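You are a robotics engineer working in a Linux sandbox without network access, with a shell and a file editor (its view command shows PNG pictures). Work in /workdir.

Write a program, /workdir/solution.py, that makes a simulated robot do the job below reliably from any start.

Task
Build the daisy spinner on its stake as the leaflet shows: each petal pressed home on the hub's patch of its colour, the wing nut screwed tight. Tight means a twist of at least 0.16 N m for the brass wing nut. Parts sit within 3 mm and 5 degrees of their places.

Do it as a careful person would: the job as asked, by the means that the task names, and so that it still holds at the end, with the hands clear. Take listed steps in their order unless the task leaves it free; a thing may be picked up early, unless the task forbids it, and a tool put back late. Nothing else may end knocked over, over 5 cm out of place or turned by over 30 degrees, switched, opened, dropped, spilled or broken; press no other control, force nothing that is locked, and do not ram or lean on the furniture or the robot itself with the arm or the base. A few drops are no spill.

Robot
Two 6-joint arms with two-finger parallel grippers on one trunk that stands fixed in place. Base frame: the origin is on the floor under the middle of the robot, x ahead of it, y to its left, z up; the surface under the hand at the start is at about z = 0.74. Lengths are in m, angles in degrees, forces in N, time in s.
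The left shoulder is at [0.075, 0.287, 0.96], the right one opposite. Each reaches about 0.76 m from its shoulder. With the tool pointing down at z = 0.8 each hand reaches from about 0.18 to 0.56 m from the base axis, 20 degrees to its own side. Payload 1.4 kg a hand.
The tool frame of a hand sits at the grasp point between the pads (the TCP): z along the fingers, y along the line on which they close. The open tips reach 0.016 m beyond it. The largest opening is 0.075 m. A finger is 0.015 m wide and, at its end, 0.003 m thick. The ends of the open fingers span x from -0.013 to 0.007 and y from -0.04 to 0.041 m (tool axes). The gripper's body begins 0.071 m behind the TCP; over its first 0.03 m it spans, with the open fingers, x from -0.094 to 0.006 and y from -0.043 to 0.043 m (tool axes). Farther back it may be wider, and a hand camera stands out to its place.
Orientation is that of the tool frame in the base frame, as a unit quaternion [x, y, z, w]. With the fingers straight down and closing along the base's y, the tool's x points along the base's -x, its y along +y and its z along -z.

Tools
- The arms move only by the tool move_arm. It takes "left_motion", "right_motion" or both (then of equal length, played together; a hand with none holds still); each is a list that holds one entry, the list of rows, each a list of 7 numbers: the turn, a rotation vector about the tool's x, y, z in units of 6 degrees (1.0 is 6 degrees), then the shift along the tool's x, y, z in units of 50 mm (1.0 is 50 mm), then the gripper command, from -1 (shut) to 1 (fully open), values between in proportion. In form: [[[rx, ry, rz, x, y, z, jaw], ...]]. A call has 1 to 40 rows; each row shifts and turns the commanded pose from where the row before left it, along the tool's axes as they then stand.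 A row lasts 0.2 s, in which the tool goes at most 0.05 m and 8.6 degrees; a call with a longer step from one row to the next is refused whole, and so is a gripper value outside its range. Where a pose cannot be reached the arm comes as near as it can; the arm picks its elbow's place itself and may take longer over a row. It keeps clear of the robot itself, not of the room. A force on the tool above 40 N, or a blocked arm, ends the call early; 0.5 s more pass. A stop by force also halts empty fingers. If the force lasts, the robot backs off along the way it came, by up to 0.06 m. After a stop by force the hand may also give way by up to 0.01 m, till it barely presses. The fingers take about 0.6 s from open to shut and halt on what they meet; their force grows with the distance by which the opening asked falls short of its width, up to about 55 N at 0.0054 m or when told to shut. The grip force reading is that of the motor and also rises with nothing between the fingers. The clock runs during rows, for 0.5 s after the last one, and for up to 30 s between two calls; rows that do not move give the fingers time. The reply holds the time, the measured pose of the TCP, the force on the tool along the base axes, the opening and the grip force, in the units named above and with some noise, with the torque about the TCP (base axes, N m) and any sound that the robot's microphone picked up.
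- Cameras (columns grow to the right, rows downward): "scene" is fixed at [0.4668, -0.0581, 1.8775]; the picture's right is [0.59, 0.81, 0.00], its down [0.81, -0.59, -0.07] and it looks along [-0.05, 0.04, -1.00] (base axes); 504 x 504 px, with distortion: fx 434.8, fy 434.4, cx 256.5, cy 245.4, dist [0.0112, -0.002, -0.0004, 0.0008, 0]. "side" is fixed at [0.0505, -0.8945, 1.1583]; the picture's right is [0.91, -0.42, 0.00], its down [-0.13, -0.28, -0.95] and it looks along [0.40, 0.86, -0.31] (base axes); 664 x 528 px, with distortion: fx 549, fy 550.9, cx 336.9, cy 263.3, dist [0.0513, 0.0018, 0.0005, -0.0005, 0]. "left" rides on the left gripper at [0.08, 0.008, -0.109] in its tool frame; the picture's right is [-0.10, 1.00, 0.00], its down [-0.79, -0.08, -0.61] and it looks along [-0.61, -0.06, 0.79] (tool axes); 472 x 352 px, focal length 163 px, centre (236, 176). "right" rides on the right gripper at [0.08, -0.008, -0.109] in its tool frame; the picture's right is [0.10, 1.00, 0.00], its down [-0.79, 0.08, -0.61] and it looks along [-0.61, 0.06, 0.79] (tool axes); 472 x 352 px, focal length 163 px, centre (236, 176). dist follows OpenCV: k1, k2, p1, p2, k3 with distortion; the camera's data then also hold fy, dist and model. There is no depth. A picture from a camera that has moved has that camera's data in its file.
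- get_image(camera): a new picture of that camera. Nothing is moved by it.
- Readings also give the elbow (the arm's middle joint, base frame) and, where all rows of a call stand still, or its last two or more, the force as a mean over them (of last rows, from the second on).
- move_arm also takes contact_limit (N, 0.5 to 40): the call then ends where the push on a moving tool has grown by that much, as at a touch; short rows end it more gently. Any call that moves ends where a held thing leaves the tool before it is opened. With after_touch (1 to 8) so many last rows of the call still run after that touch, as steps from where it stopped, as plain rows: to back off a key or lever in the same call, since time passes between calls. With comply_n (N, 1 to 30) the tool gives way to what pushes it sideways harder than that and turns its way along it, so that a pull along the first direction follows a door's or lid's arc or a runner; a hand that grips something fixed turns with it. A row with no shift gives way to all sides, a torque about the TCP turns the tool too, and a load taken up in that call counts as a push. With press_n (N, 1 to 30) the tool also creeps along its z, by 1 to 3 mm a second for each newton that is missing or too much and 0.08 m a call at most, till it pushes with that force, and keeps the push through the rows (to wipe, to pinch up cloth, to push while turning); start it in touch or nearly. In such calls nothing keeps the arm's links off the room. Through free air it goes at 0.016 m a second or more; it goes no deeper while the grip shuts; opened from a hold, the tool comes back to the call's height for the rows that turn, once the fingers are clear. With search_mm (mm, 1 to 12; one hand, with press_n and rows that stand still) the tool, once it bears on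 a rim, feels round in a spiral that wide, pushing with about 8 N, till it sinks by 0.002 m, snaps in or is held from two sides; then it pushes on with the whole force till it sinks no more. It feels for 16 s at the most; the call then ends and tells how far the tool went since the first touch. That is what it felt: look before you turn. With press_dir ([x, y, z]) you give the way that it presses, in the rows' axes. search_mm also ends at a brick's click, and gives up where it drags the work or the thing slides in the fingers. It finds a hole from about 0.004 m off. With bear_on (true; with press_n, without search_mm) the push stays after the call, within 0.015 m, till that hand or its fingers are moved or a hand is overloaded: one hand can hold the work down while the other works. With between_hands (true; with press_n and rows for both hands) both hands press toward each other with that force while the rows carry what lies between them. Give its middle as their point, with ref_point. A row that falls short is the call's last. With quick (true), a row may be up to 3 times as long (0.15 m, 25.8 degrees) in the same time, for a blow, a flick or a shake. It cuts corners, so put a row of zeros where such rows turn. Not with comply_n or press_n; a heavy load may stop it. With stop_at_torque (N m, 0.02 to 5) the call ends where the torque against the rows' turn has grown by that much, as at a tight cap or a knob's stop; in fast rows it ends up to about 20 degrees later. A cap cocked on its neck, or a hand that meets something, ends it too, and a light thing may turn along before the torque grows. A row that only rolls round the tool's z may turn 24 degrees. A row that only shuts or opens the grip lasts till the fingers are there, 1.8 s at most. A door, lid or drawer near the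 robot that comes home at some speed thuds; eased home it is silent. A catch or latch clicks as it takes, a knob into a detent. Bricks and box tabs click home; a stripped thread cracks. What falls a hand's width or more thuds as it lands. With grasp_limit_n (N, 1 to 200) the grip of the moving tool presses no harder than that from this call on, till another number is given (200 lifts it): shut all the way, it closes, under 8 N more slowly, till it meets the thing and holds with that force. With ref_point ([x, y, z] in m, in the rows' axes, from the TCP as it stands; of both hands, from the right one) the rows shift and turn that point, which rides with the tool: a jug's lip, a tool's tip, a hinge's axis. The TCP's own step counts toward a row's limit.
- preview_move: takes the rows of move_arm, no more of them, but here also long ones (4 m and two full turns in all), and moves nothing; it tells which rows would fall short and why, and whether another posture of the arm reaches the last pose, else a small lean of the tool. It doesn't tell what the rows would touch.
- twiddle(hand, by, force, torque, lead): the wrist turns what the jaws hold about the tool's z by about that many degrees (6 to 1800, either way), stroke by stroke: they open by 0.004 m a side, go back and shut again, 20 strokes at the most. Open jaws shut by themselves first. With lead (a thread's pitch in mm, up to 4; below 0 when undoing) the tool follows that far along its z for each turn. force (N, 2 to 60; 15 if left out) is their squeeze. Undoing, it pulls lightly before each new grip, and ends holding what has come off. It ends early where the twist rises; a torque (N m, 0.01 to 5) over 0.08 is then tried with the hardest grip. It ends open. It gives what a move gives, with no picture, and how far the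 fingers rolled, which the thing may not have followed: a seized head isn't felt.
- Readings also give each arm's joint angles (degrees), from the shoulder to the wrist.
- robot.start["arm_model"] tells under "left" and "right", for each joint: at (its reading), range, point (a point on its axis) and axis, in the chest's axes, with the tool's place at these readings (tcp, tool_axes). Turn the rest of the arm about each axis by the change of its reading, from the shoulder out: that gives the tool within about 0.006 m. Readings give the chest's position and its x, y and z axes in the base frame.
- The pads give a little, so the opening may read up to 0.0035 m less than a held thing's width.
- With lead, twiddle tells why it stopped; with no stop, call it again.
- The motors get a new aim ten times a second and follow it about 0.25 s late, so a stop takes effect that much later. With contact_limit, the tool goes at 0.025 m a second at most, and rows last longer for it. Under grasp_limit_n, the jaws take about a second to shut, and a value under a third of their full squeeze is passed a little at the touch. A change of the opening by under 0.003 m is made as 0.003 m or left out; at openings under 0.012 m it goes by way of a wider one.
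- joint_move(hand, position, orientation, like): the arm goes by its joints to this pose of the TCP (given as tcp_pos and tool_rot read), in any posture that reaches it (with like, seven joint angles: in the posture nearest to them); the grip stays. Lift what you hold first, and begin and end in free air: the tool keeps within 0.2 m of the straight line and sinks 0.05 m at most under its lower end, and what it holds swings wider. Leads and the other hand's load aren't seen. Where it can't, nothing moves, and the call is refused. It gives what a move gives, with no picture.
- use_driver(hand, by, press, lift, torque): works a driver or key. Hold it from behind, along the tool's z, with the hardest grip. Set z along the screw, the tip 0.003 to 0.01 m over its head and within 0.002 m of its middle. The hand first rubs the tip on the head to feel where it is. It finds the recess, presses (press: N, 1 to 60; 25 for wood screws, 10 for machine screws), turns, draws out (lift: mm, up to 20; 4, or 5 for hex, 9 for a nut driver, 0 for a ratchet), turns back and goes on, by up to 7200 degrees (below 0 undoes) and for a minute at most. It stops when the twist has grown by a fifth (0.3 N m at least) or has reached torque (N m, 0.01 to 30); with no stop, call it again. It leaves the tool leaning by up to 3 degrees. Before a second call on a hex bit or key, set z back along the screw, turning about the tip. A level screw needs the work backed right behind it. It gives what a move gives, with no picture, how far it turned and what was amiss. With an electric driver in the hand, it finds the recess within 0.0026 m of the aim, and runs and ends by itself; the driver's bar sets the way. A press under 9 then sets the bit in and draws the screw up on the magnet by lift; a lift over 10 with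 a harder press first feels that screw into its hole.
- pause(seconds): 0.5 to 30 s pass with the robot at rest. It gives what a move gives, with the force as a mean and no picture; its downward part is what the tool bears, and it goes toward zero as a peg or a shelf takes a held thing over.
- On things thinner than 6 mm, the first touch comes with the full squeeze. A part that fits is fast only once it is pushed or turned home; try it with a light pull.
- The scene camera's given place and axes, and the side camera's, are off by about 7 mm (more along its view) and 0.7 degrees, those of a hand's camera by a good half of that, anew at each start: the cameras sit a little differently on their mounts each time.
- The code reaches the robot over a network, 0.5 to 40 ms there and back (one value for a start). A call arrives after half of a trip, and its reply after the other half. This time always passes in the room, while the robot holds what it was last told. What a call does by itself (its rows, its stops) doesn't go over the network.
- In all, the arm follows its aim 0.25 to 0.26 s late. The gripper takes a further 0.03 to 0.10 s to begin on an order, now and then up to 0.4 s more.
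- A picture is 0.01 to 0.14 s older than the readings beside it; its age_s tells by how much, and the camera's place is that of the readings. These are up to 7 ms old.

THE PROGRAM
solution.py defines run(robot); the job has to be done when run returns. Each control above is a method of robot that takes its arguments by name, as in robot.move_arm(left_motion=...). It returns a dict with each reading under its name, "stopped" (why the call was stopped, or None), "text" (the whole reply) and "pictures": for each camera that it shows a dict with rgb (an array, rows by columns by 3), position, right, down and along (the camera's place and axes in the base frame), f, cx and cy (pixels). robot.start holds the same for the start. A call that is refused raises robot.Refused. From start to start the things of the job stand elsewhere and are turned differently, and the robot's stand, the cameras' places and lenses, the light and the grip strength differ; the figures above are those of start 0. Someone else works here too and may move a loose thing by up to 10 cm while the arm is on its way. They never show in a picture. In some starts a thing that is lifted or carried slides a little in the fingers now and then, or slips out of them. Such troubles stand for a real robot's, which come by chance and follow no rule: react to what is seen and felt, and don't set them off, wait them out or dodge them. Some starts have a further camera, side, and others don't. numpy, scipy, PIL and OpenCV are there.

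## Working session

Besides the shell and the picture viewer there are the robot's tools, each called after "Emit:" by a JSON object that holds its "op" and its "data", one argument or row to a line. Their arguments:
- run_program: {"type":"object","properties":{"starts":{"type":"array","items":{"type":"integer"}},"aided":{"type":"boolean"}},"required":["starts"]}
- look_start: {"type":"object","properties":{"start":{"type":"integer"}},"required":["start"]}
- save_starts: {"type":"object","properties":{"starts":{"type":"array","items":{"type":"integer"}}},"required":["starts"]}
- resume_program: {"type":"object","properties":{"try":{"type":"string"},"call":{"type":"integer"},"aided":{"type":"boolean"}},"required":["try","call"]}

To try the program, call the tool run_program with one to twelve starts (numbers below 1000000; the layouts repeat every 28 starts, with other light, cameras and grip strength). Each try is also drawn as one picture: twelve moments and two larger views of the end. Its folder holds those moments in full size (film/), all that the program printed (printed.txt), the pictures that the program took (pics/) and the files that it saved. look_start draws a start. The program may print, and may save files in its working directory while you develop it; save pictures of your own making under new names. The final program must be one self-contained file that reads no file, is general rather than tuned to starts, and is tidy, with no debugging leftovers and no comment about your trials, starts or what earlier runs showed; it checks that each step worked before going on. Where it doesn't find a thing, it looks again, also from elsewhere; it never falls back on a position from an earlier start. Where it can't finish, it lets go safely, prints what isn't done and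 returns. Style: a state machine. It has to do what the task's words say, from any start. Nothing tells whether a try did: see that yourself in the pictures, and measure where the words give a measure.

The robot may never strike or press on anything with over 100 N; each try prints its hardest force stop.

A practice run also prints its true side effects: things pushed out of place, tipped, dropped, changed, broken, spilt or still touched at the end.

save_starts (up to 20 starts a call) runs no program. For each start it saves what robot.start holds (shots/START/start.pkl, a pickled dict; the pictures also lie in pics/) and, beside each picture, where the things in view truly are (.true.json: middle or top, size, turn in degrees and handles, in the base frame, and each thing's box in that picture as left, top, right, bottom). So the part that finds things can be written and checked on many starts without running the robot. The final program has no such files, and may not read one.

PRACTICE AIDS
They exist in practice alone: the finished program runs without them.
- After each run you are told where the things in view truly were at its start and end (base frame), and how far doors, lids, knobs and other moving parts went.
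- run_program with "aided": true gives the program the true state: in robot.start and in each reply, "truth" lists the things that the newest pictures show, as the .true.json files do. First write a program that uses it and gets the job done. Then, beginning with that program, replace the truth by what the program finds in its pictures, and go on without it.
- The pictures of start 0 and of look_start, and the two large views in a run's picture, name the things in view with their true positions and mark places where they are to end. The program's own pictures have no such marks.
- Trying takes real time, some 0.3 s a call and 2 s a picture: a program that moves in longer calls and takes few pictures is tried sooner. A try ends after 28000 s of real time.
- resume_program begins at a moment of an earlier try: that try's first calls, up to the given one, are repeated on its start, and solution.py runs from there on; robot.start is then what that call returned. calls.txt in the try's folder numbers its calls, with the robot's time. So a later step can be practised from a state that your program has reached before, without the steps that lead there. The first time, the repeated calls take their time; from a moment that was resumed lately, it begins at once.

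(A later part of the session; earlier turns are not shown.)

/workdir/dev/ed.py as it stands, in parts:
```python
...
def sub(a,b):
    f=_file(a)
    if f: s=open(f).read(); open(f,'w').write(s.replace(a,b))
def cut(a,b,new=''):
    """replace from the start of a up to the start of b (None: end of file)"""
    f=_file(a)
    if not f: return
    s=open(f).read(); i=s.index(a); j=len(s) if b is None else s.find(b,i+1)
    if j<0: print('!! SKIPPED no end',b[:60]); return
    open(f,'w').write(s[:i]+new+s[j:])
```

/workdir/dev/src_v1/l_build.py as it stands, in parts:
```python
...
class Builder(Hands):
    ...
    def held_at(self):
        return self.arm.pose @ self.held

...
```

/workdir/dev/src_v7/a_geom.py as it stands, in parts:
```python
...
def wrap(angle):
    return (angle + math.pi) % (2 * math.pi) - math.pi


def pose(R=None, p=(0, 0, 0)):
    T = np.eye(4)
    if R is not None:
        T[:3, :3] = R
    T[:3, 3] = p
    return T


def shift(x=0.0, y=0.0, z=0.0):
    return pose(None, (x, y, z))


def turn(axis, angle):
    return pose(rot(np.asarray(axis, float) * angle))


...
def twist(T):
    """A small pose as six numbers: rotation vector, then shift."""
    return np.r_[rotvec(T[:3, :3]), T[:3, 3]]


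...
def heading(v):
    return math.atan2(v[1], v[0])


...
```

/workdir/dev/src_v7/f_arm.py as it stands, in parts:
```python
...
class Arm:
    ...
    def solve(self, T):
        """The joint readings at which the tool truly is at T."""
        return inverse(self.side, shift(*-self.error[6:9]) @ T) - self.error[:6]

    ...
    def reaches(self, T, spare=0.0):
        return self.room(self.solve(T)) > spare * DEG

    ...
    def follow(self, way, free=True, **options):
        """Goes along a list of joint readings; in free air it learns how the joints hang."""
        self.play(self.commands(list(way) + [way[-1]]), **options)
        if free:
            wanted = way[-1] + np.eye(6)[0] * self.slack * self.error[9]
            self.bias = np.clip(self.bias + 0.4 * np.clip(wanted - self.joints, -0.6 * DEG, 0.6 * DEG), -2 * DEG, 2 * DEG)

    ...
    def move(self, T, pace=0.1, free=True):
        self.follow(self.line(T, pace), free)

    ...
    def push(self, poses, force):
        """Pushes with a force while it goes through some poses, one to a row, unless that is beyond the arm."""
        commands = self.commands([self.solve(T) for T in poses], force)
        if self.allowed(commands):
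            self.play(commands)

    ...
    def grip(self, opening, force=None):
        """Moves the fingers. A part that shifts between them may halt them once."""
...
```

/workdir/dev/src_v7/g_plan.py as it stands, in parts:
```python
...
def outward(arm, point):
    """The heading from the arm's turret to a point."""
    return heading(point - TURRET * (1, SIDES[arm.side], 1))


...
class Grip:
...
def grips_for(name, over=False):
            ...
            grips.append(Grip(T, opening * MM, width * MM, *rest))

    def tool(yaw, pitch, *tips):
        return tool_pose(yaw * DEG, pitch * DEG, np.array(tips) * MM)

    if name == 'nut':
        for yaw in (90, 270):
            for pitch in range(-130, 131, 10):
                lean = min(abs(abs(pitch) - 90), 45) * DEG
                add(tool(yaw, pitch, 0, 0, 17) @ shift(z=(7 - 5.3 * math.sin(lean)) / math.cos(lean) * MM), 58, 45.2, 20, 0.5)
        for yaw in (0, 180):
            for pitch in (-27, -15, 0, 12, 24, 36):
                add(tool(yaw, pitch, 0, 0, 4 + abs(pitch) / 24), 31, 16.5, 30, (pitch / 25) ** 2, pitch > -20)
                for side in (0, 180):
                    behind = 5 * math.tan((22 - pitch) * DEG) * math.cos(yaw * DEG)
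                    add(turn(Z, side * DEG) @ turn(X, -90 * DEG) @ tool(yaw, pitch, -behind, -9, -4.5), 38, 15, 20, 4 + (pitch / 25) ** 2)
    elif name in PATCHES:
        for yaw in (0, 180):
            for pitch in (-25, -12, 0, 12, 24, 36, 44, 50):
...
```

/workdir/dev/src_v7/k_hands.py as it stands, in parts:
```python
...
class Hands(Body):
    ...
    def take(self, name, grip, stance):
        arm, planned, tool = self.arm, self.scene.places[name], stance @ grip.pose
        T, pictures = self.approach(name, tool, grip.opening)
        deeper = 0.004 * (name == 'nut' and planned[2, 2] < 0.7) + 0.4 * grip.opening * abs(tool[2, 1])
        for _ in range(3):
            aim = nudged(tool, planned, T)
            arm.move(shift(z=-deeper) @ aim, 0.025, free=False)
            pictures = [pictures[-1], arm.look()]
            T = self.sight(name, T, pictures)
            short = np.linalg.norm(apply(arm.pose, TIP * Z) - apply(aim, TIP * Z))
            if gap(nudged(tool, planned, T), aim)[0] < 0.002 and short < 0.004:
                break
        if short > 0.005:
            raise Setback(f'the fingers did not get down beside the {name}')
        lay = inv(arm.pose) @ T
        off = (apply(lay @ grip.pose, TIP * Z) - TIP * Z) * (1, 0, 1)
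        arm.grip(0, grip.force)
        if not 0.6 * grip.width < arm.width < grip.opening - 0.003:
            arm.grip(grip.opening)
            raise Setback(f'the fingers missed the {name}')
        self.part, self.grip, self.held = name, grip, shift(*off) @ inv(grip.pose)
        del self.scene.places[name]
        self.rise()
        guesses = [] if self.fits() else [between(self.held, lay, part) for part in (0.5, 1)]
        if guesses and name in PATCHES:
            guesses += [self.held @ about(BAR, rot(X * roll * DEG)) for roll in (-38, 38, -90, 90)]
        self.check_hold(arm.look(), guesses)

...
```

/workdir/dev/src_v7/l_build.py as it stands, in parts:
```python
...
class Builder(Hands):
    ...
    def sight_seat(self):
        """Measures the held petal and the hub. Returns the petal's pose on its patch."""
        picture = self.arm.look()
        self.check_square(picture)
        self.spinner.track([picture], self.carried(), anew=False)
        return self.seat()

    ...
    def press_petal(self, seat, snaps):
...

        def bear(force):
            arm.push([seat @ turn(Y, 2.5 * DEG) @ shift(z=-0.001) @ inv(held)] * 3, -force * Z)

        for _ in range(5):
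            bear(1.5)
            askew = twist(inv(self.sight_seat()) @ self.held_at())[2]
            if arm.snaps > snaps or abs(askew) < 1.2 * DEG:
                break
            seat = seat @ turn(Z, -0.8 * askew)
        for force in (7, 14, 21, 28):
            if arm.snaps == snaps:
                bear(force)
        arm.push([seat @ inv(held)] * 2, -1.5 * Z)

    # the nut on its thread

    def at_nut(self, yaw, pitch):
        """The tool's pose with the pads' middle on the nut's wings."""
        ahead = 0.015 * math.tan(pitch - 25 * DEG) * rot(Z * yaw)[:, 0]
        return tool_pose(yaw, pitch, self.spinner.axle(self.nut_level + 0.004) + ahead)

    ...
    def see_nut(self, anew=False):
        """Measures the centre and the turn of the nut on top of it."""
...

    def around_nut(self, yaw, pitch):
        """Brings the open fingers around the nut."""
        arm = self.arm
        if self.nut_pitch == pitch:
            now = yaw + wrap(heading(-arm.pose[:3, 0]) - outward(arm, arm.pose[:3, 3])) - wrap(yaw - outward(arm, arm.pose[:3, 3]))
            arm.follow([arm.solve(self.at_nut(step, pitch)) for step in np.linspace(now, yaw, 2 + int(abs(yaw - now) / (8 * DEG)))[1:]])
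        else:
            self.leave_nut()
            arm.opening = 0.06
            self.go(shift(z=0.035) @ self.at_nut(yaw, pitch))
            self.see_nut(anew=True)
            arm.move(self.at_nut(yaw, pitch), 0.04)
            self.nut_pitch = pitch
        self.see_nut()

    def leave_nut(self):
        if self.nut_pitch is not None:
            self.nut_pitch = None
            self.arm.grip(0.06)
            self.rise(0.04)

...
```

```bash
cd /workdir && sed -n 330,583p src/g_plan.py && cat dev/nuts.py && grep -n "nut" src/d_things.py
```

```text
        return [(T, 0.0, True)]
    if overturned(name, T):
        return [(stance @ OVER, *rest) for stance, *rest in stances(name, T @ OVER, relief, skews)]
    roll, options = math.atan2(T[2, 1], T[2, 2]) / DEG, []
    for skew in skews:
        swept = np.array([about(apply(T, BAR), rot(Z * part * skew * DEG)) @ T for part in (0, 0.33, 0.67, 1)])
        depths = relief.depths(swept, cloud_of(name), ((0, 0),))[:, 0]
        if depths.max() > max(0, depths[0]) + 2 * MM:
            continue
        most = 14 if skew else 21
        for to in sorted({np.clip(roll, -most, most), -most, -7, 0, 11, most}, key=lambda to: abs(to - roll)):
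            rise = max(0.0, 0.0137 * abs(math.sin(to * DEG)) - 0.004)
            options.append((shift(z=rise) @ swept[-1] @ about(BAR, rot(X * (to - roll) * DEG)),
                            min(abs(to - roll), 40) / 13 + (to / 16) ** 2 + abs(skew) / 10, abs(to - roll) < 25 and not skew))
    return options


def repeats(arm, poses, failed):
    """What it costs to try poses of the tool that are like some that failed."""
    apart = [np.linalg.norm((poses - tool)[..., :3, :] * (1, 1, 1, 15), axis=(-2, -1)) for who, tool in failed if who is arm]
    return sum((8 * np.exp(-distance / 0.4) for distance in apart), np.zeros(poses.shape[:-2]))


PUSHES = np.arange(0, 0.095, 0.01)
SHIFTS = np.array([[shift(*length * direction) for length in PUSHES] for direction in ring(1, 0)])
# How the shut fingers may stand as they push: their lean ahead and aside, and their spin (degrees).
SLANTS = [(ahead, aside, spin) for ahead in (-25, -12, 0, 15, 30, 42, 52, 58) for aside in (0, -22, 22) for spin in (0, -45, 45, -90, 90)]
ROUGH_TILTS = np.radians([(0, 0, 0), (-45, 0, 0), (-25, 0, 0), (-13, 0, 0), (25, 0, 0), (48, 0, 0), (0, 15, 0), (0, -15, 0)])


def shoves(name, T):
    """The points at which a part may be pushed, the directions, and how each of them moves it step by step.

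    A petal that is pushed at its bar swings about the place where its blade rests, and the other way round.
    """
    if name in PATCHES:
        aside = unit(np.cross(Z, T[:3, 0]))
        options = [(apply(T, (x, 0, 0.006)), sense * aside,
                    [about(apply(T, pivot * X), rot(Z * sense * length / (x - pivot))) for length in PUSHES])
                   for x, pivot in ((0, 0.075), (0.014, 0.08), (0.026, 0.085), (0.075, 0), (0.088, 0)) for sense in (1, -1)]
    else:
        options = [(apply(T, 0.009 * Z), direction, moves) for direction, moves in zip(ring(1, 0), SHIFTS)]
    return [np.array(column) for column in zip(*options)]


class Route:
    """The cheapest way to bring a part to one of its goals, if need be by setting it down to take it anew.

    The goals are the poses in which it is built in or, for an overturned petal, those from which it is tipped over.
    """

    def __init__(self, name, over, arms, places, off_table=None, goals=(), goal_places=None, failed=()):
        self.name, self.over, self.arms, self.grips, self.failed = name, over, arms, grips_for(name, over), failed
        self.places, self.off_table, self.rests = places, off_table, None
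        self.relief, self.spot_relief = Relief(places), Relief({**places, 'rotor': places['stake']}, off_table)
        self.goals = topplings(name, self.spot_relief) if over else goals
        self.goal_relief = self.spot_relief if over or not goals else Relief(goal_places)

    def efforts(self, arm, relief, poses, grips, letting_go=False):
        """The cost of each grip on the part at each pose."""
        costs = np.empty((len(poses), len(grips)))
        for opening, width in {(grip.opening, grip.width) for grip in grips}:
            k = [i for i, grip in enumerate(grips) if (grip.opening, grip.width) == (opening, width)]
            tools = np.asarray(poses)[:, None] @ np.array([grips[i].pose for i in k])
            openings = (grips[k[0]].release, width) if letting_go else (opening, width + 0.004)
            costs[:, k] = effort(arm, relief, tools.reshape(-1, 4, 4), openings).reshape(len(poses), -1)
            costs[:, k] += repeats(arm, tools, self.failed)
        return costs

    def finishing(self, arm, grips):
        """The cost of ending the route with each grip, at each goal."""
        costs, able = np.full((len(self.goals), len(grips)), np.inf), [k for k, grip in enumerate(grips) if grip.finishing]
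        costs[:, able] = self.efforts(arm, self.goal_relief, [T for T, _ in self.goals], [grips[k] for k in able], letting_go=True)
        return costs + np.array([[cost] for _, cost in self.goals])

    def find_rests(self):
        """Finds the free places to set the part down, and the cost of going on from each."""
        if self.rests is not None:
            return
        rests, drops = [], []
        for rest, options in rests_for(self.name, self.over):
            for place, scant in free_frames(self.name, rest, self.spot_relief):
                drops += [(place @ T, cost + scant, len(rests)) for T, cost in options]
                rests.append(place @ rest)
        if not rests:
            raise Setback(f'there is no free place to set down the {self.name}')
        self.rests = np.array(rests)
        self.drops, self.drop_costs, self.drop_rests = (np.array(column) for column in zip(*drops))
        self.puts = {arm: self.efforts(arm, self.spot_relief, self.drops, self.grips) + self.drop_costs[:, None] for arm in self.arms}
        first = np.unique(self.drop_rests, return_index=True)[1]
        takes = {arm: self.puts[arm][first] + [grip.cost for grip in self.grips] for arm in self.arms}
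        ends = {arm: self.finishing(arm, self.grips).min(0) for arm in self.arms}
        self.values = np.full(len(rests), np.inf)
        for _ in range(3):
            onward = {arm: np.minimum(ends[arm], self.relaying(arm)) for arm in self.arms}
            self.values = np.min([(takes[arm] + onward[arm]).min(1) for arm in self.arms], axis=0)
        self.values = np.minimum(self.values, 10 * REGRIP)

    def relaying(self, arm):
        """The cost of going on with each grip by way of setting the part down."""
        return REGRIP + (self.puts[arm] + self.values[self.drop_rests, None]).min(0)

    def takes(self, T, options):
        """The cost of taking a part that lies at T, for each arm, each of its stances and each grip."""
        poses = np.array([stance for stance, _, _ in options])
        costs = np.array([self.efforts(arm, self.relief, poses, self.grips) for arm in self.arms])
        costs += np.array([[cost] for _, cost, _ in options]) + [grip.cost for grip in self.grips]
        if self.name in PATCHES:
            own = Relief({self.name: T})
            for k, grip in enumerate(self.grips):
                fingers = hand_clouds(round(grip.opening / MM))[0]
                costs[:, own.depths(poses @ grip.pose, fingers, ((0, 0),))[:, 0] > 0, k] = np.inf
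        return costs

    def can_take(self, T):
        return bool(self.takes(T, stances(self.name, T, self.relief)).min(initial=np.inf) < LAST_RESORT)

    def best_take(self, T, aside):
        """The cost of the whole route, and the arm, grip and stance with which to take the part."""
        best = (np.inf, None, None, None)
        for skews in [(0,), (20, -20, 38, -38)][:1 + (self.name in PATCHES)]:
            options = stances(self.name, T, self.relief, skews)
            if best[0] < 2.5 * REGRIP or not options:
                break
            takes = self.takes(T, options)
            onward = np.array([self.finishing(arm, self.grips).min(0) for arm in self.arms])[:, None]
            onward = onward + [[0 if sure and not aside else np.inf] for _, _, sure in options]
            if np.isfinite(takes).any() and (takes + onward).min() > takes.min() + REGRIP:
                self.find_rests()
                onward = np.minimum(onward, [[self.relaying(arm)] for arm in self.arms])
            costs = takes + onward
            arm, stance, grip = np.unravel_index(costs.argmin(), costs.shape)
            if costs.min() < best[0]:
                best = (float(costs.min()), self.arms[arm], self.grips[grip], options[stance][0])
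        return best

    def pushers(self, arm, T, points, directions, moves):
        """The poses of the shut fingers for each shove, each slant of the hand and each step, and the slants' costs."""
        fingers = hand_clouds(0)[0]
        tools = np.array([pose(leaning(arm, points[0], ahead, 0, 0, aside)) @ turn(Z, spin * DEG) @ shift(z=-TIP) for ahead, aside, spin in SLANTS])
        tools[:, 2, 3] += [TABLE + 0.002 - apply(tool, fingers)[:, 2].min() for tool in tools]
        backs = np.array([[shift(*(point - back * direction)[:2]) for back in np.arange(0.075, 0, -0.003)]
                          for point, direction in zip(points, directions)])
        poses = backs[:, None] @ tools[:, None]
        touching = Relief({self.name: T}).depths(poses.reshape(-1, 4, 4), fingers[fingers[:, 2] > -0.04], ((4, 0),)) > 0
        last = np.maximum(touching.reshape(poses.shape[:3]).argmax(2) - 1, 0)
        poses = np.take_along_axis(poses, last[..., None, None, None], 2).repeat(len(PUSHES), 2)
        poses[..., :3, 3] += (np.einsum('ksij,kj->ksi', moves[..., :3, :3], points) + moves[..., :3, 3] - points[:, None])[:, None]
        # Fingers that slant over the part tend to ride up on it.
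        riding = 8 * np.maximum(0, -directions @ tools[:, :3, 2].T) ** 2
        return poses, np.where(last > 0, riding + [(ahead / 45) ** 2 + abs(aside) / 40 + abs(spin) / 180 for ahead, aside, spin in SLANTS], np.inf)

    def awkwardness(self, poses):
        """How far some poses of the part lie out of the band in which the arms work well."""
        farness = np.min([arm.distance(poses[..., :3, 3]) for arm in self.arms], 0)
        return np.maximum(0, farness - 0.55) + np.maximum(0, 0.27 - poses[..., 0, 3])

    def gripping(self, poses):
        """The least cost of a grip, with either arm, on the part at each pose."""
        return np.min([(self.efforts(arm, self.relief, poses, self.grips) + [grip.cost for grip in self.grips]).min(1) for arm in self.arms], 0)

    def pinching(self, arm, tools):
        """The cost of sliding the fingers onto a blade or off it, for each pose of the tool."""
        poses = tools.reshape(-1, 4, 4)
        return np.max([effort(arm, self.relief, P, (PINCH, 0)) for P in (poses, backed(poses))], 0).reshape(tools.shape[:-2])

    def drawing(self, poses, grips):
        """The least cost of drawing a petal by its blade some way toward an arm, from each pose."""
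        tools, costs = poses[:, None] @ np.array([grip.pose for grip in grips]), []
        for arm in self.arms:
            inward = shift(*rot(Z * outward(arm, poses[0, :3, 3])) @ (-0.05 * X))
            costs.append(np.maximum(self.pinching(arm, tools), self.pinching(arm, inward @ tools)) + [grip.cost for grip in grips])
        return np.min(costs, axis=(0, 2))

    def outcomes(self, T, moves, pinches=()):
        """The cost of going on after each step of some ways to slide the part: by taking it, or else by sliding it further."""
        dips = Relief(self.places, self.off_table).depths((moves @ T).reshape(-1, 4, 4), cloud_of(self.name), ((0, -2.5), (8, -2.5)))
        dips = dips.reshape(*moves.shape[:2], 2)
        caught = np.maximum.accumulate(dips[..., 0] > np.maximum(0, dips[0, 0, 0] + 0.0025 - PUSHES / 5), 1)
        values = np.where(caught, np.inf, 25 * PUSHES + 0.4 * np.cumsum(dips[..., 1] > 0, 1))
        values[:, :2] = np.inf
        free = np.isfinite(values)
        if free.any():
            ends = moves[free] @ at_rest(self.name, T)
            further = np.where(self.awkwardness(ends) < self.awkwardness(T) - 0.01, 0, self.drawing(ends, pinches) if pinches else np.inf)
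            values[free] += np.minimum(self.gripping(ends), 12 + 100 * self.awkwardness(ends) + further)
        return values

    def best_slide(self, T):
        """The cost of sliding the part to where it is better to take, the arm, its poses, how the part is moved, and the grip.

        Without a grip, the shut fingers push.
        """
        lies_flat = self.name in PATCHES and not self.over and gap(T, at_rest(self.name, T))[1] < 3 * DEG
        pinches, options = blade_grips() if lies_flat and self.awkwardness(T) > 0.08 else [], []

        def consider(arm, poses, costs, efforts, moves, values, grips=None):
            costs = (costs + repeats(arm, poses[:, :, 0], self.failed))[..., None] + values[:, None] + np.maximum.accumulate(efforts, 2)
            way, k, step = np.unravel_index(costs.argmin(), costs.shape)
            options.append((float(costs.min()), arm, poses[way, k, :step + 1], moves[way, step], grips and grips[k]))

        points, directions, moves = shoves(self.name, T)
        values = self.outcomes(T, moves, pinches)
        for arm in self.arms:
            poses, costs = self.pushers(arm, T, points, directions, moves)
            efforts = effort(arm, self.relief, poses.reshape(-1, 4, 4), (0,)).reshape(poses.shape[:3])
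            consider(arm, poses, costs, efforts, moves, values)
            grips = [grip for grip in pinches if np.isfinite(self.pinching(arm, T @ grip.pose))]
            if grips:
                poses = SHIFTS[:, None] @ np.array([T @ grip.pose for grip in grips])[:, None]
                consider(arm, poses, np.array([grip.cost for grip in grips]), self.pinching(arm, poses), SHIFTS, self.outcomes(T, SHIFTS), grips)
        return min(options, key=lambda option: option[0])

    def rough_drops(self):
        """Slanted and raised poses from which the part falls into each rest: the poses, their costs and their rests."""
        middle = SHAPES[self.name].middle
        drops = [(shift(z=lift) @ set_down(self.name, rest @ about(middle, rot(tilt))),
                  3 + np.linalg.norm(tilt) / (15 * DEG) + lift / 0.004, k)
                 for k, rest in enumerate(self.rests) for tilt in ROUGH_TILTS for lift in (0, 0.006)]
        return (np.array(column) for column in zip(*drops))

    def best_put(self, arm, grip, aside):
        """The pose to bring the held part to and, unless it is built in there, the pose that it will come to rest in."""
        def relay(drops, costs, rests):
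            costs = costs + self.efforts(arm, self.spot_relief, drops, [grip])[:, 0]
            k = (costs + self.values[rests]).argmin()
            return REGRIP + costs[k] + self.values[rests[k]], drops[k], self.rests[rests[k]]

        ends = self.finishing(arm, [grip])[:, 0] + (np.inf if aside else 0)
        goal = self.goals[ends.argmin()][0]
        options = [(ends.min(), goal, at_rest(self.name, goal) if self.over else None)]
        if ends.min() > REGRIP:
            self.find_rests()
            options.append(relay(self.drops, self.drop_costs, self.drop_rests))
            if min(option[0] for option in options) > self.values.min() + 3 * REGRIP:
                options.append(relay(*self.rough_drops()))
        cost, drop, rest = min(options, key=lambda option: option[0])
        if not np.isfinite(cost):
            raise Setback(f'the {self.name} cannot be put anywhere with this grip')
        return drop, rest


def free_spots(relief, count=48):
    """Well spread places on the table with the most room around them."""
    x, y = np.moveaxis(CELL_PLACES, 2, 0)
    bare = (relief.widened[0] <= TABLE + 1e-4) & (x > 0.19)
    around = np.minimum(cv2.distanceTransform(bare.astype(np.uint8), cv2.DIST_L2, 5) * CELL, 0.05)
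    merit = np.where((around > 0.024) & (x < 0.62) & (abs(y) < 0.52), around - 0.15 * np.hypot(x - 0.36, y), -np.inf)
    spots = []
    while len(spots) < count and np.isfinite(merit.max()):
        k = np.unravel_index(merit.argmax(), merit.shape)
        spots.append((x[k], y[k]))
        merit[np.hypot(x - x[k], y - y[k]) < 0.04] = -np.inf
    return spots
"""outcomes of the tip-to-tip grips on a lying nut"""
exec(open('/workdir/dev/r.py').read())
import re
class FR: Refused=KeyError
R['r']=FR
rows=[]
for f in sorted(sum((glob.glob(f'/workdir/runs/{p}_*/log.txt') for p in sys.argv[1:]),[])):
    run=f.split('/')[3]; blocks=open(f).read().split('\n== ')
    for k,b in enumerate(blocks[:-1]):
        h=b.split('\n')[0].split()
        if len(h)>4 and h[3]=='take' and h[4]=='nut':
            nxt=blocks[k+1]
            try: job,_=load_ck(run,int(nxt.split()[0])); arm,g,st=job.plan
            except Exception as e: continue
            S=re.findall(r'sight nut .* -> \[(.*?)\]',b)
            if not hasattr(g,'opening') or g.opening<0.05 or not S: continue
            s=[float(v) for v in S[-1].split()]
            if abs(s[2])<45: continue
            out='lost' if 'left the tool' in b else 'down' if 'get down' in b else 'missed' if 'missed' in b else 'other' if 'take:' in b else 'ok'
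            if out=='ok' and ('left the tool' in nxt or 'slipped' in nxt): out='lost later'
            w=re.search(r'grip 0 \d+ -> None w([\d.]+)',b); dm=re.findall(r'down miss \[(.*?)\] F\[(.*?)\]',b)
            lean=math.degrees(math.atan2(g.pose[2,2],abs(g.pose[1,2])))
            ch=re.search(r'check_hold.* plan \[(.*?)\]',b)
            rows.append((round(lean),'wide side to %s'%('foot' if g.pose[2,0]>0 else 'tips'),out,run[:3]+'_'+run[9:],h[0],'roll %.0f'%s[1],w and w.group(1),dm and dm[-1][0].split()[2]+'/'+dm[-1][1].split()[2],ch and ' '.join(ch.group(1).split())))
for r in sorted(rows): print(*r)
114:def nut_shape():
126:          'hub': hub_shape(), 'centre': centre_shape(), 'nut': nut_shape(), 'rotor': Shape().drum(142, 40, 67, 24).done(),
```

```bash
cd /workdir && sed -n 110,129p src/d_things.py && grep -n "def finger_sections" -A22 src/*.py | cut -c1-200 && python3 dev/nuts.py 04? 050 060 2>&1 | awk '$1<-15 || $1>25' | cut -c1-150
```

```text
    shape.creased |= abs(shape.points[:, 2] - 9.5 * MM) < 0.1 * MM
    return shape


def nut_shape():
    """The origin is in the middle of its foot, z is its axis and the wings stand out along x."""
    shape = Shape().drum(8.45, 0, 14, 20, paint='brass')
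    wing = np.array([(7.5, 3.1), (15.05, 2.2), (19.9, 8.2), (22.7, 20.2), (18.8, 24.6), (12.7, 21.2), (7.5, 12.2)])
    for side in (-1, 1):
        shape.loft(*[np.column_stack([side * wing[:, 0], np.full(len(wing), y), wing[:, 1]]) for y in (-1.6, 1.6)],
                   paint='brass')
    return shape.done(1.2)


SHAPES = {'robot': robot_shape(), 'leaflet': leaflet_shape(), 'cradle': cradle_shape(), 'stake': stake_shape(Shape()),
          'stake in its cradle': stake_shape(cradle_shape()), 'first rack': rack_shape(), 'second rack': rack_shape(),
          'hub': hub_shape(), 'centre': centre_shape(), 'nut': nut_shape(), 'rotor': Shape().drum(142, 40, 67, 24).done(),
          'something': Shape().drum(50, 0, 30, 12).done(), **{colour: petal_shape(colour) for colour in PATCHES}}


src/d_things.py:12:def finger_sections(side, opening):
src/d_things.py-13-    levels = ((16, -4.6, 0, 2.65), (3, -17, 0.1, 4.95), (-10.8, -29.4, 0.9, 7.5),
src/d_things.py-14-              (-36, -51.5, 2.3, 18), (-49, -75, 1.8, 23.3), (-65, -92, 2, 24.5))
src/d_things.py-15-    half = opening / MM / 2
src/d_things.py-16-    return [rectangle(back, 6, side * (half + inner), side * (half + outer), z) for z, back, inner, outer in levels]
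src/d_things.py-17-
src/d_things.py-18-
src/d_things.py-19-def fingers_shape(opening):
src/d_things.py-20-    """The fingers in the tool's frame, with the edges that show against the room."""
src/d_things.py-21-    shape = Shape()
src/d_things.py-22-    for side in (-1, 1):
src/d_things.py-23-        shape.loft(*finger_sections(side, opening), paint='dark')
src/d_things.py-24-    shape.lines = [line for line in shape.lines if all(end[2] > (-50 if end[0] > 0 else -37) for end in line[:2])]
src/d_things.py-25-    shape.done(2)
src/d_things.py-26-    shape.creased[:] = False
src/d_things.py-27-    return shape
src/d_things.py-28-
src/d_things.py-29-
src/d_things.py-30-def palm_shape(opening):
src/d_things.py-31-    """The hand without its fingers: rail, wrist and camera."""
src/d_things.py-32-    half = max(45, opening / MM / 2 + 26)
src/d_things.py-33-    shape = Shape().box(-95, 8, -half, half, -76, -62).box(-95, 8, -46, 46, -101, -76).drum(36, -200, -101, 8, (-44, 0))
src/d_things.py-34-    camera = Shape().box(-12.5, 12.5, -22, 22, -12.5, 12.5)
-50 wide side to foot lost 042_9 611 roll 17 28.1 4.5/4. None
-50 wide side to foot lost 060_102 249 roll -18 41.9 5./7. None
-50 wide side to foot lost later 050_23 713 roll 0 43.8 3.4/5. 3.5 0.3 -1.3 -0.3 0.3 -1.
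-50 wide side to foot ok 045_12 776 roll -0 44.8 3.5/2. -0.3 -4.2 -8.1 0.8 0.4 0.5
-50 wide side to foot ok 060_93 691 roll -0 44.8 4.4/1. -0.2 1.8 2.8 -0.8 -0.4 -0.2
-50 wide side to foot other 060_88 785 roll 0 None 4.7/2. None
-40 wide side to foot lost 060_102 205 roll -16 42.4 6.2/12. None
-40 wide side to foot lost 060_102 56 roll -0 45.0 5.9/8. None
-40 wide side to foot lost 060_102 948 roll -16 41.3 5.8/6. None
-40 wide side to foot lost 060_102 98 roll -16 43.4 6.5/10. None
-40 wide side to foot lost 060_92 94 roll 16 26.4 5.7/1. None
-40 wide side to foot ok 042_18 56 roll 0 44.9 3.9/6. 1.5 -0.5 -0.6 -0.1 -0. 0.6
-40 wide side to foot ok 042_7 602 roll 17 44.1 3.5/6. -2.1 -9.1 -12.8 2.5 -0.5 0.2
-40 wide side to foot ok 044_24 58 roll -0 44.7 6.7/7. 1.8 -3.4 0.7 1.7 -1.2 -2.
-40 wide side to foot ok 050_22 587 roll -0 44.8 3.6/17. 0.3 0.4 -0.2 -0. 0.5 -0.9
-40 wide side to foot ok 050_24 58 roll -0 44.4 6.9/8. 3.5 -1.9 0.1 1.3 -1.1 -1.4
-40 wide side to foot ok 060_116 773 roll 0 45.0 3.5/3. 0.7 -0.5 -0.1 0. 0.8 -0.
-30 wide side to foot down 060_88 847 roll -14 None 7.1/1. None
-30 wide side to foot lost 044_10 125 roll -1 44.9 3.7/3. None
-30 wide side to foot lost 060_102 142 roll -16 43.7 7./6. None
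-30 wide side to foot lost 060_88 806 roll 0 43.7 4.3/6. None
-30 wide side to foot ok 044_10 150 roll -16 43.8 3.9/4. -0.8 9.5 13.1 -2.7 -0.4 -3.6
-30 wide side to foot ok 045_10 104 roll -1 43.8 3.6/3. -1.7 9. 11.8 -2.2 -1.2 -2.3
-30 wide side to foot ok 060_102 994 roll -15 44.2 4.8/13. -1.3 7.8 9.1 -1.5 -0.8 0.7
-30 wide side to tips down 060_102 927 roll -10 None 9.1/10. None
-30 wide side to tips down 060_88 825 roll -9 None 8.3/7. None
-30 wide side to tips ok 042_0 688 roll -17 43.9 5.2/4. -3.8 2.2 1.8 -1. -2.2 0.8
-30 wide side to tips ok 042_11 635 roll 3 44.8 5.3/5. 1. -0.4 0. 0.5 -0.7 0.3
-30 wide side to tips ok 042_5 574 roll -13 44.1 5.5/6. -0.1 2.3 1.6 -1. -1.7 -0.5
-30 wide side to tips ok 042_8 770 roll -13 44.0 5.8/4. -2.2 0.4 0.6 -0.4 -2.9 -0.5
-30 wide side to tips ok 045_1 646 roll 13 44.3 6.8/2. -2.7 -1.3 -0.9 0.1 -4. -0.8
-30 wide side to tips ok 045_13 602 roll -13 43.9 7.5/8. -1.4 -3.3 -1.5 1.7 -3.2 0.5
-30 wide side to tips ok 045_2 661 roll -13 44.0 6.7/8. -2.2 0.6 0.4 -0.2 -3.6 0.1
-30 wide side to tips ok 045_3 669 roll -14 44.3 7.1/8. -2.7 -0.7 -0.1 -0.2 -3.3 0.5
-30 wide side to tips ok 050_16 613 roll -16 44.1 7.3/5. -2. 1.5 1.1 -1. -5.4 0.1
-30 wide side to tips ok 050_19 846 roll -16 44.0 5.1/3. -2. 1.4 0.8 -0.4 -2.1 -2.5
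-30 wide side to tips ok 050_23 785 roll -12 44.0 6.2/4. -0.6 0.3 -0.2 0.2 -2.2 -1.2
-30 wide side to tips ok 050_25 585 roll -13 44.0 5./4. -1.1 -0.4 -0.6 0.4 -1.2 -1.4
-30 wide side to tips ok 050_27 767 roll 18 43.8 4.4/4. -0.7 -1.9 -1.1 0.3 -0.1 -1.7
-30 wide side to tips ok 060_86 681 roll 12 44.1 7.8/9. -2.4 -1.9 -1.5 1.1 -4.7 -2.
-30 wide side to tips ok 060_91 570 roll -2 44.8 6.5/4. -0.4 0.5 0.4 -0.3 -1.8 -0.1
-30 wide side to tips ok 060_92 811 roll -13 44.0 5./4. -2.5 -0.5 -0.2 0.5 -3.3 -1.3
-30 wide side to tips ok 060_95 627 roll -2 44.9 6.3/6. 0.1 0.1 0.2 0.3 -1.8 -1.4
-30 wide side to tips ok 060_98 844 roll 11 44.2 5.4/3. -2.9 1.3 0.7 -0.7 -2.7 -0.1
-20 wide side to foot lost 050_23 739 roll -15 43.8 5.6/8. None
-20 wide side to tips down 060_102 121 roll -13 None 9.4/9. None
-20 wide side to tips down 060_102 77 roll -14 None 8.9/9. None
-20 wide side to tips lost 060_92 762 roll 13 43.8 8.2/4. None
-20 wide side to tips ok 042_15 82 roll 0 45.0 6.3/4. 0.1 -1.9 -0.3 0.7 -1.5 -0.9
-20 wide side to tips ok 042_9 586 roll 1 43.9 5.8/6. -2. -3.1 -0.3 1. -2.6 -0.3
-20 wide side to tips ok 044_15 83 roll 1 44.0 5.2/3. -0.6 -2.2 0. 0.5 -1.1 -0.1
-20 wide side to tips ok 045_15 83 roll -1 45.0 5.6/4. -0.1 -4.7 -0.2 1.6 -1.4 -0.8
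-20 wide side to tips ok 045_6 590 roll -1 43.9 6.7/3. -0.4 -0.4 -0.7 0.3 -2.9 0.7
-20 wide side to tips ok 050_17 667 roll 0 44.9 5.5/3. -1.4 -2.1 -0.2 0.8 -1.9 -0.3
-20 wide side to tips ok 050_21 640 roll 2 44.2 5.2/5. -0.3 -1.8 -0.2 0.5 -0.7 0.7
-20 wide side to tips ok 060_110 759 roll 2 44.0 4.7/4. -0.4 -2.1 -0.1 0.4 -0.3 1.9
30 wide side to tips ok 050_23 762 roll -16 44.0 4.8/11. 0.5 -7.7 10.1 1.4 0.1 -1.7
40 wide side to tips lost 042_14 102 roll 16 44.1 3.7/3. None
40 wide side to tips lost 042_14 82 roll -1 None 3./4. None
40 wide side to tips lost 060_102 228 roll -15 43.9 3.8/4. None
40 wide side to tips ok 044_14 82 roll 1 45.0 6.7/1. 3.4 2. -4.6 -0.6 -1.1 -1.3
40 wide side to tips ok 045_13 58 roll 1 44.9 3.6/8. 0.2 -0.8 0.6 0.2 -0.5 1.8
40 wide side to tips ok 050_19 80 roll -0 45.0 4./4. -1.1 -0.8 0.7 0.4 -0.5 -0.1
40 wide side to tips ok 060_98 82 roll 0 44.8 4./5. -0.1 2.3 -5.3 -0. -1.4 0.4
```

```bash
cd /workdir && cat dev/skew.py | head -30; python3 dev/skew.py 060 | cut -c1-170 | head -70
```

```text
"""skew of the petals as they snapped, by how many looks came before the snap"""
import glob,re,sys,numpy as np,collections
rows=[]
for f in sorted(sum((glob.glob(f'/workdir/runs/{p}_*/log.txt') for p in sys.argv[1:]),[])):
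    L=open(f).read().split('\n'); looks=[]; snapat=None; last=0
    for l in L:
        n=re.search(r'\[(\d+)\]',l); n=int(n.group(1)) if n else None
        if 'down miss' in l or l.startswith('== ') and 'build_petal' in l: looks=[]; snapat=None if 'down miss' not in l or snapat is None or snapat[0]<n else snapat; last=n or last; dz=float(re.search(r'miss \[(.*?)\]',l).group(1).split()[2]) if 'miss' in l else 0
        elif 'snap' in l and l.strip().startswith('!'): snapat=(n,len(looks))
        elif 'sight_seat' in l: looks.append([float(v) for v in re.search(r'rel \[(.*?)\]',l).group(1).split()])
        elif 'SEAT' in l:
            v=[float(v) for v in re.search(r'\[(.*?)\]',l).group(1).split()]
            rows.append((f.split('/')[3],l.split()[1],v[2],snapat and snapat[0]-last,[x[2] for x in looks],[x[5] for x in looks],dz))
a=np.array([r[2] for r in rows]); print(len(a),'std',a.std().round(2),'>2',(abs(a)>2).sum(),'>3',(abs(a)>3).sum())
for r in rows:
    if abs(r[2])>2.2: print(r)
g=collections.defaultdict(list)
for r in rows: g[min(r[3] or 0,3)].append(r[2])
for k in sorted(g): print('snap at call',k,len(g[k]),np.std(g[k]).round(2))
f=np.array([r[4][0] for r in rows if r[4]]); print('first look skew std',f.std().round(2),np.histogram(abs(f),[0,1.2,2,3,4,9])[0], 'height',np.percentile([r[5][0] for r in rows if r[5]],[5,25,50,75,95]))
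print('looks',collections.Counter(len(r[4]) for r in rows))
60 std 0.97 >2 2 >3 1
('060_start110', 'orange', -4.2, 2, [-3.6], [0.2], 3.9)
('060_start95', 'blue', 2.3, 2, [1.8], [-1.2], 4.3)
snap at call 2 5 2.28
snap at call 3 55 0.74
first look skew std 0.89 [51  7  1  1  0] height [0.08 0.9  1.2  1.3  1.9 ]
looks Counter({1: 55, 2: 4, 5: 1})
```

```bash
cd /workdir && grep -n "SEAT orange" -B32 runs/060_start110/log.txt | sed 's/  */ /g' | cut -c1-200; python3 dev/skew.py 04? 050 060 | cut -c1-170 | head -40
```

```text
243- [321] down miss [ 1.4 -0.1 8.9] F[-2. 0. 3.]
244- [323] check_hold -> 0.7761 chg [ 0. -0. -0. 0. 0. 0.] plan [ 1.7 -2.2 -0. 0.2 0.2 1.9] w13.5
245- [323] track -> 0.663 [112.6 -0.4 -2. 538. 54.3 776.4]
246- [323] sight_seat -> [172.6 1.5 -1.4 508.8 57.8 787.4] rel [-0.5 -0.6 0.5 1.5 -1.8 9.6]
247- [327] settle x4 miss [-0.1 0.4 -0.3] F[-1. -1. 0.]
248- [328] down miss [ 2.2 -0.6 10.2] F[-1. 1. 6.]
249- [330] check_hold -> 0.7771 chg [-0.1 0.1 0. 0. -0.1 -0. ] plan [ 1.6 -2.1 0. 0.2 0.2 1.9] w13.5
250- [330] track -> 0.6848 [112.9 -0.4 -2. 538.3 55.3 776.7]
251- [330] sight_seat -> [172.9 1.5 -1.4 509. 58.7 787.7] rel [-0.2 -0.1 -0.3 0.8 0.8 9.1]
252- [334] settle x4 miss [ 0.9 -0.7 1.3] F[-1. 1. -0.]
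253- [335] down miss [ 0.9 -1.3 9.6] F[-2. -0. 6.]
254- [337] check_hold -> 0.7633 chg [-0.1 0.1 -0. -0. -0. 0. ] plan [ 1.4 -2.1 -0. 0.2 0.2 1.9] w13.5
255- [337] track -> 0.6833 [112.4 -0.3 -2.1 538. 54.4 776.8]
256- [337] sight_seat -> [172.4 1.6 -1.3 508.8 58. 787.8] rel [-0.1 -0.2 0.2 0.7 1.2 9.2]
257- [338] settle x1 miss [-0.2 -0.4 -0.3] F[ 2. -2. 1.]
258- [339] down miss [ 1.5 -0.5 9.8] F[-1. 0. 4.]
259- [341] check_hold -> 0.7736 chg [-0.2 0. -0. -0.1 0. -0.1] plan [ 1.2 -2.1 -0. 0.1 0.2 1.8] w13.5
260- [341] track -> 0.6638 [112.3 0. -2.2 538.4 54.1 777.6]
261- [341] sight_seat -> [172.3 1.9 -1.1 509.2 57.8 788.4] rel [-0.2 -0.2 0.2 -0. -0.1 11.6]
262- [345] settle x4 miss [-0.9 1. -0.7] F[ 1. -1. -0.]
263- [346] down miss [ 1.1 -0.9 9.1] F[-1. 0. 4.]
264- [348] check_hold -> 0.7782 chg [-0. 0. 0. -0. -0. 0.1] plan [ 1.2 -2. -0. 0.1 0.1 1.9] w13.5
265- [348] track -> 0.6577 [112.1 -0.1 -1.9 537.4 54.2 776.8]
266- [348] sight_seat -> [172.1 1.6 -1. 508.2 58. 787.8] rel [ 0. -0.1 0.2 0.9 0.2 9.1]
267- [352] settle x4 miss [ 0.7 -0.2 1.4] F[0. 1. 1.]
268- [353] down miss [ 2.1 -0.8 3.9] F[ 1. -0. 0.]
269- ! [355] None snap ['heard: snap']
270- [356] check_hold -> 0.7777 chg [-0. -0.3 0. 0.1 -0. 0.1] plan [ 1.2 -2.3 0. 0.2 0.1 1.9] w13.5
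271- [356] track -> 0.6535 [115.6 1. -2.6 537.5 55.6 776.8]
272- [356] sight_seat -> [175.7 2.8 -0.4 507.9 57.8 787.2] rel [-0.3 1. -3.6 -1. -0. 0.2]
273-[358] the orange is on
274- [359] grip 0.0218 -> None w21.3
275: SEAT orange [-0.2 -0.4 -4.2 -0.5 0. 0.2]
231 std 1.07 >2 11 >3 3
('042_start15', 'yellow', 2.7, 1, [], [], 2.4)
('042_start7', 'yellow', -4.3, 1, [], [], 1.5)
('042_start7', 'purple', 2.8, 1, [], [], 1.1)
('042_start7', 'blue', 3.2, 2, [], [], -0.3)
('045_start15', 'green', 2.9, 1, [1.7], [-0.0], 4.6)
('045_start24', 'yellow', 2.5, 1, [2.4], [0.2], 1.8)
('048_start24', 'blue', 2.4, 8, [1.4, 1.2], [1.6, 1.7], 1.7)
('060_start110', 'orange', -4.2, 2, [-3.6], [0.2], 3.9)
('060_start95', 'blue', 2.3, 2, [1.8], [-1.2], 4.3)
snap at call 0 2 0.55
snap at call 1 48 1.4
snap at call 2 17 1.69
snap at call 3 164 0.85
first look skew std 0.98 [148  28   8   2   0] height [-0.075  0.8    1.2    1.5    1.9  ]
looks Counter({1: 161, 0: 45, 2: 16, 3: 6, 5: 3})
```

```bash
cd /workdir && cat dev/ed.py && cat > /tmp/e1.py <<'P'
exec(open('/workdir/dev/ed.py').read())
sub('''        def bear(force):
            arm.push([seat @ turn(Y, 2.5 * DEG) @ shift(z=-0.001) @ inv(held)] * 3, -force * Z)

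        for _ in range(5):
            bear(1.5)
            askew = twist(inv(self.sight_seat()) @ self.held_at())[2]
            if arm.snaps > snaps or abs(askew) < 1.2 * DEG:
                break
            seat = seat @ turn(Z, -0.8 * askew)
''','''        def bear(force):
            lay = turn(Y, 2.5 * DEG) @ shift(z=-0.001) if force else shift(z=0.002)
            arm.push([seat @ lay @ inv(held)] * 3, -force * Z)

        for force in (0, 1.5):
            for attempt in range(4):
                if arm.snaps > snaps:
                    break
                if force or attempt:
                    bear(force)
                askew = twist(inv(self.sight_seat()) @ self.held_at())[2]
                if abs(askew) < 1.2 * DEG:
                    break
                seat = seat @ turn(Z, -0.8 * askew)
''')
cut('''    def around_nut(self, yaw, pitch):''','''    def leave_nut(self):''','''    def around_nut(self, yaw, pitch):
        """Brings the open fingers down around the nut, at the nearest yaw that allows it, and round to this yaw."""
        arm = self.arm
        if self.nut_pitch != pitch:
            self.leave_nut()
            entries = np.array([self.at_nut(yaw + aside * DEG, pitch) for aside in sorted(range(-120, 121, 4), key=abs)])
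            entry = entries[(arm.reaches(entries, 2) & arm.reaches(shift(z=0.035) @ entries, 1)).argmax()]
            arm.opening = 0.06
            self.go(shift(z=0.035) @ entry)
            self.see_nut(anew=True)
            arm.move(self.at_nut(heading(-entry[:3, 0]), pitch), 0.04)
            self.nut_pitch = pitch
        now = yaw + wrap(heading(-arm.pose[:3, 0]) - outward(arm, arm.pose[:3, 3])) - wrap(yaw - outward(arm, arm.pose[:3, 3]))
        arm.follow([arm.solve(self.at_nut(step, pitch)) for step in np.linspace(now, yaw, 2 + int(abs(yaw - now) / (8 * DEG)))[1:]])
        self.see_nut()

''')
sub('''                lean = min(abs(abs(pitch) - 90), 45) * DEG
                add(tool(yaw, pitch, 0, 0, 17) @ shift(z=(7 - 5.3 * math.sin(lean)) / math.cos(lean) * MM), 58, 45.2, 20, 0.5)
''','''                ahead = pitch - math.copysign(90, pitch)
                # A fingertip that leans ahead gets down to a lying nut's wing with its corner only.
                lean, cornered = min(abs(ahead), 45) * DEG, 15 < ahead < 55
                add(tool(yaw, pitch, 0, 0, 17 + 1.5 * cornered) @ shift(z=(7 - 5.3 * math.sin(lean)) / math.cos(lean) * MM),
                    58, 45.2, 20, 0.5 + 5 * cornered)
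''')
sub('''        deeper = 0.004 * (name == 'nut' and planned[2, 2] < 0.7) + 0.4 * grip.opening * abs(tool[2, 1])
''','''        flat = name == 'nut' and planned[2, 2] < 0.7
        deeper = 0.004 * flat + 0.4 * grip.opening * abs(tool[2, 1])
''')
sub('''        if short > 0.005:
''','''        if short > 0.005 + 0.002 * flat:
''')
P
python3 /tmp/e1.py; grep -n "def around_nut" -A20 src/l_build.py | tail -6
```

```text
import glob as _g
def _file(a):
    F=[f for f in sorted(_g.glob('/workdir/src/*.py')) if a in open(f).read()]
    n=sum(open(f).read().count(a) for f in F)
    if n!=1: print('!! SKIPPED',n,'matches:',a[:70]); return None
    return F[0]
def sub(a,b):
    f=_file(a)
    if f: s=open(f).read(); open(f,'w').write(s.replace(a,b))
def cut(a,b,new=''):
    """replace from the start of a up to the start of b (None: end of file)"""
    f=_file(a)
    if not f: return
    s=open(f).read(); i=s.index(a); j=len(s) if b is None else s.find(b,i+1)
    if j<0: print('!! SKIPPED no end',b[:60]); return
    open(f,'w').write(s[:i]+new+s[j:])
229-
230-    def leave_nut(self):
231-        if self.nut_pitch is not None:
232-            self.nut_pitch = None
233-            self.arm.grip(0.06)
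234-            self.rise(0.04)
```

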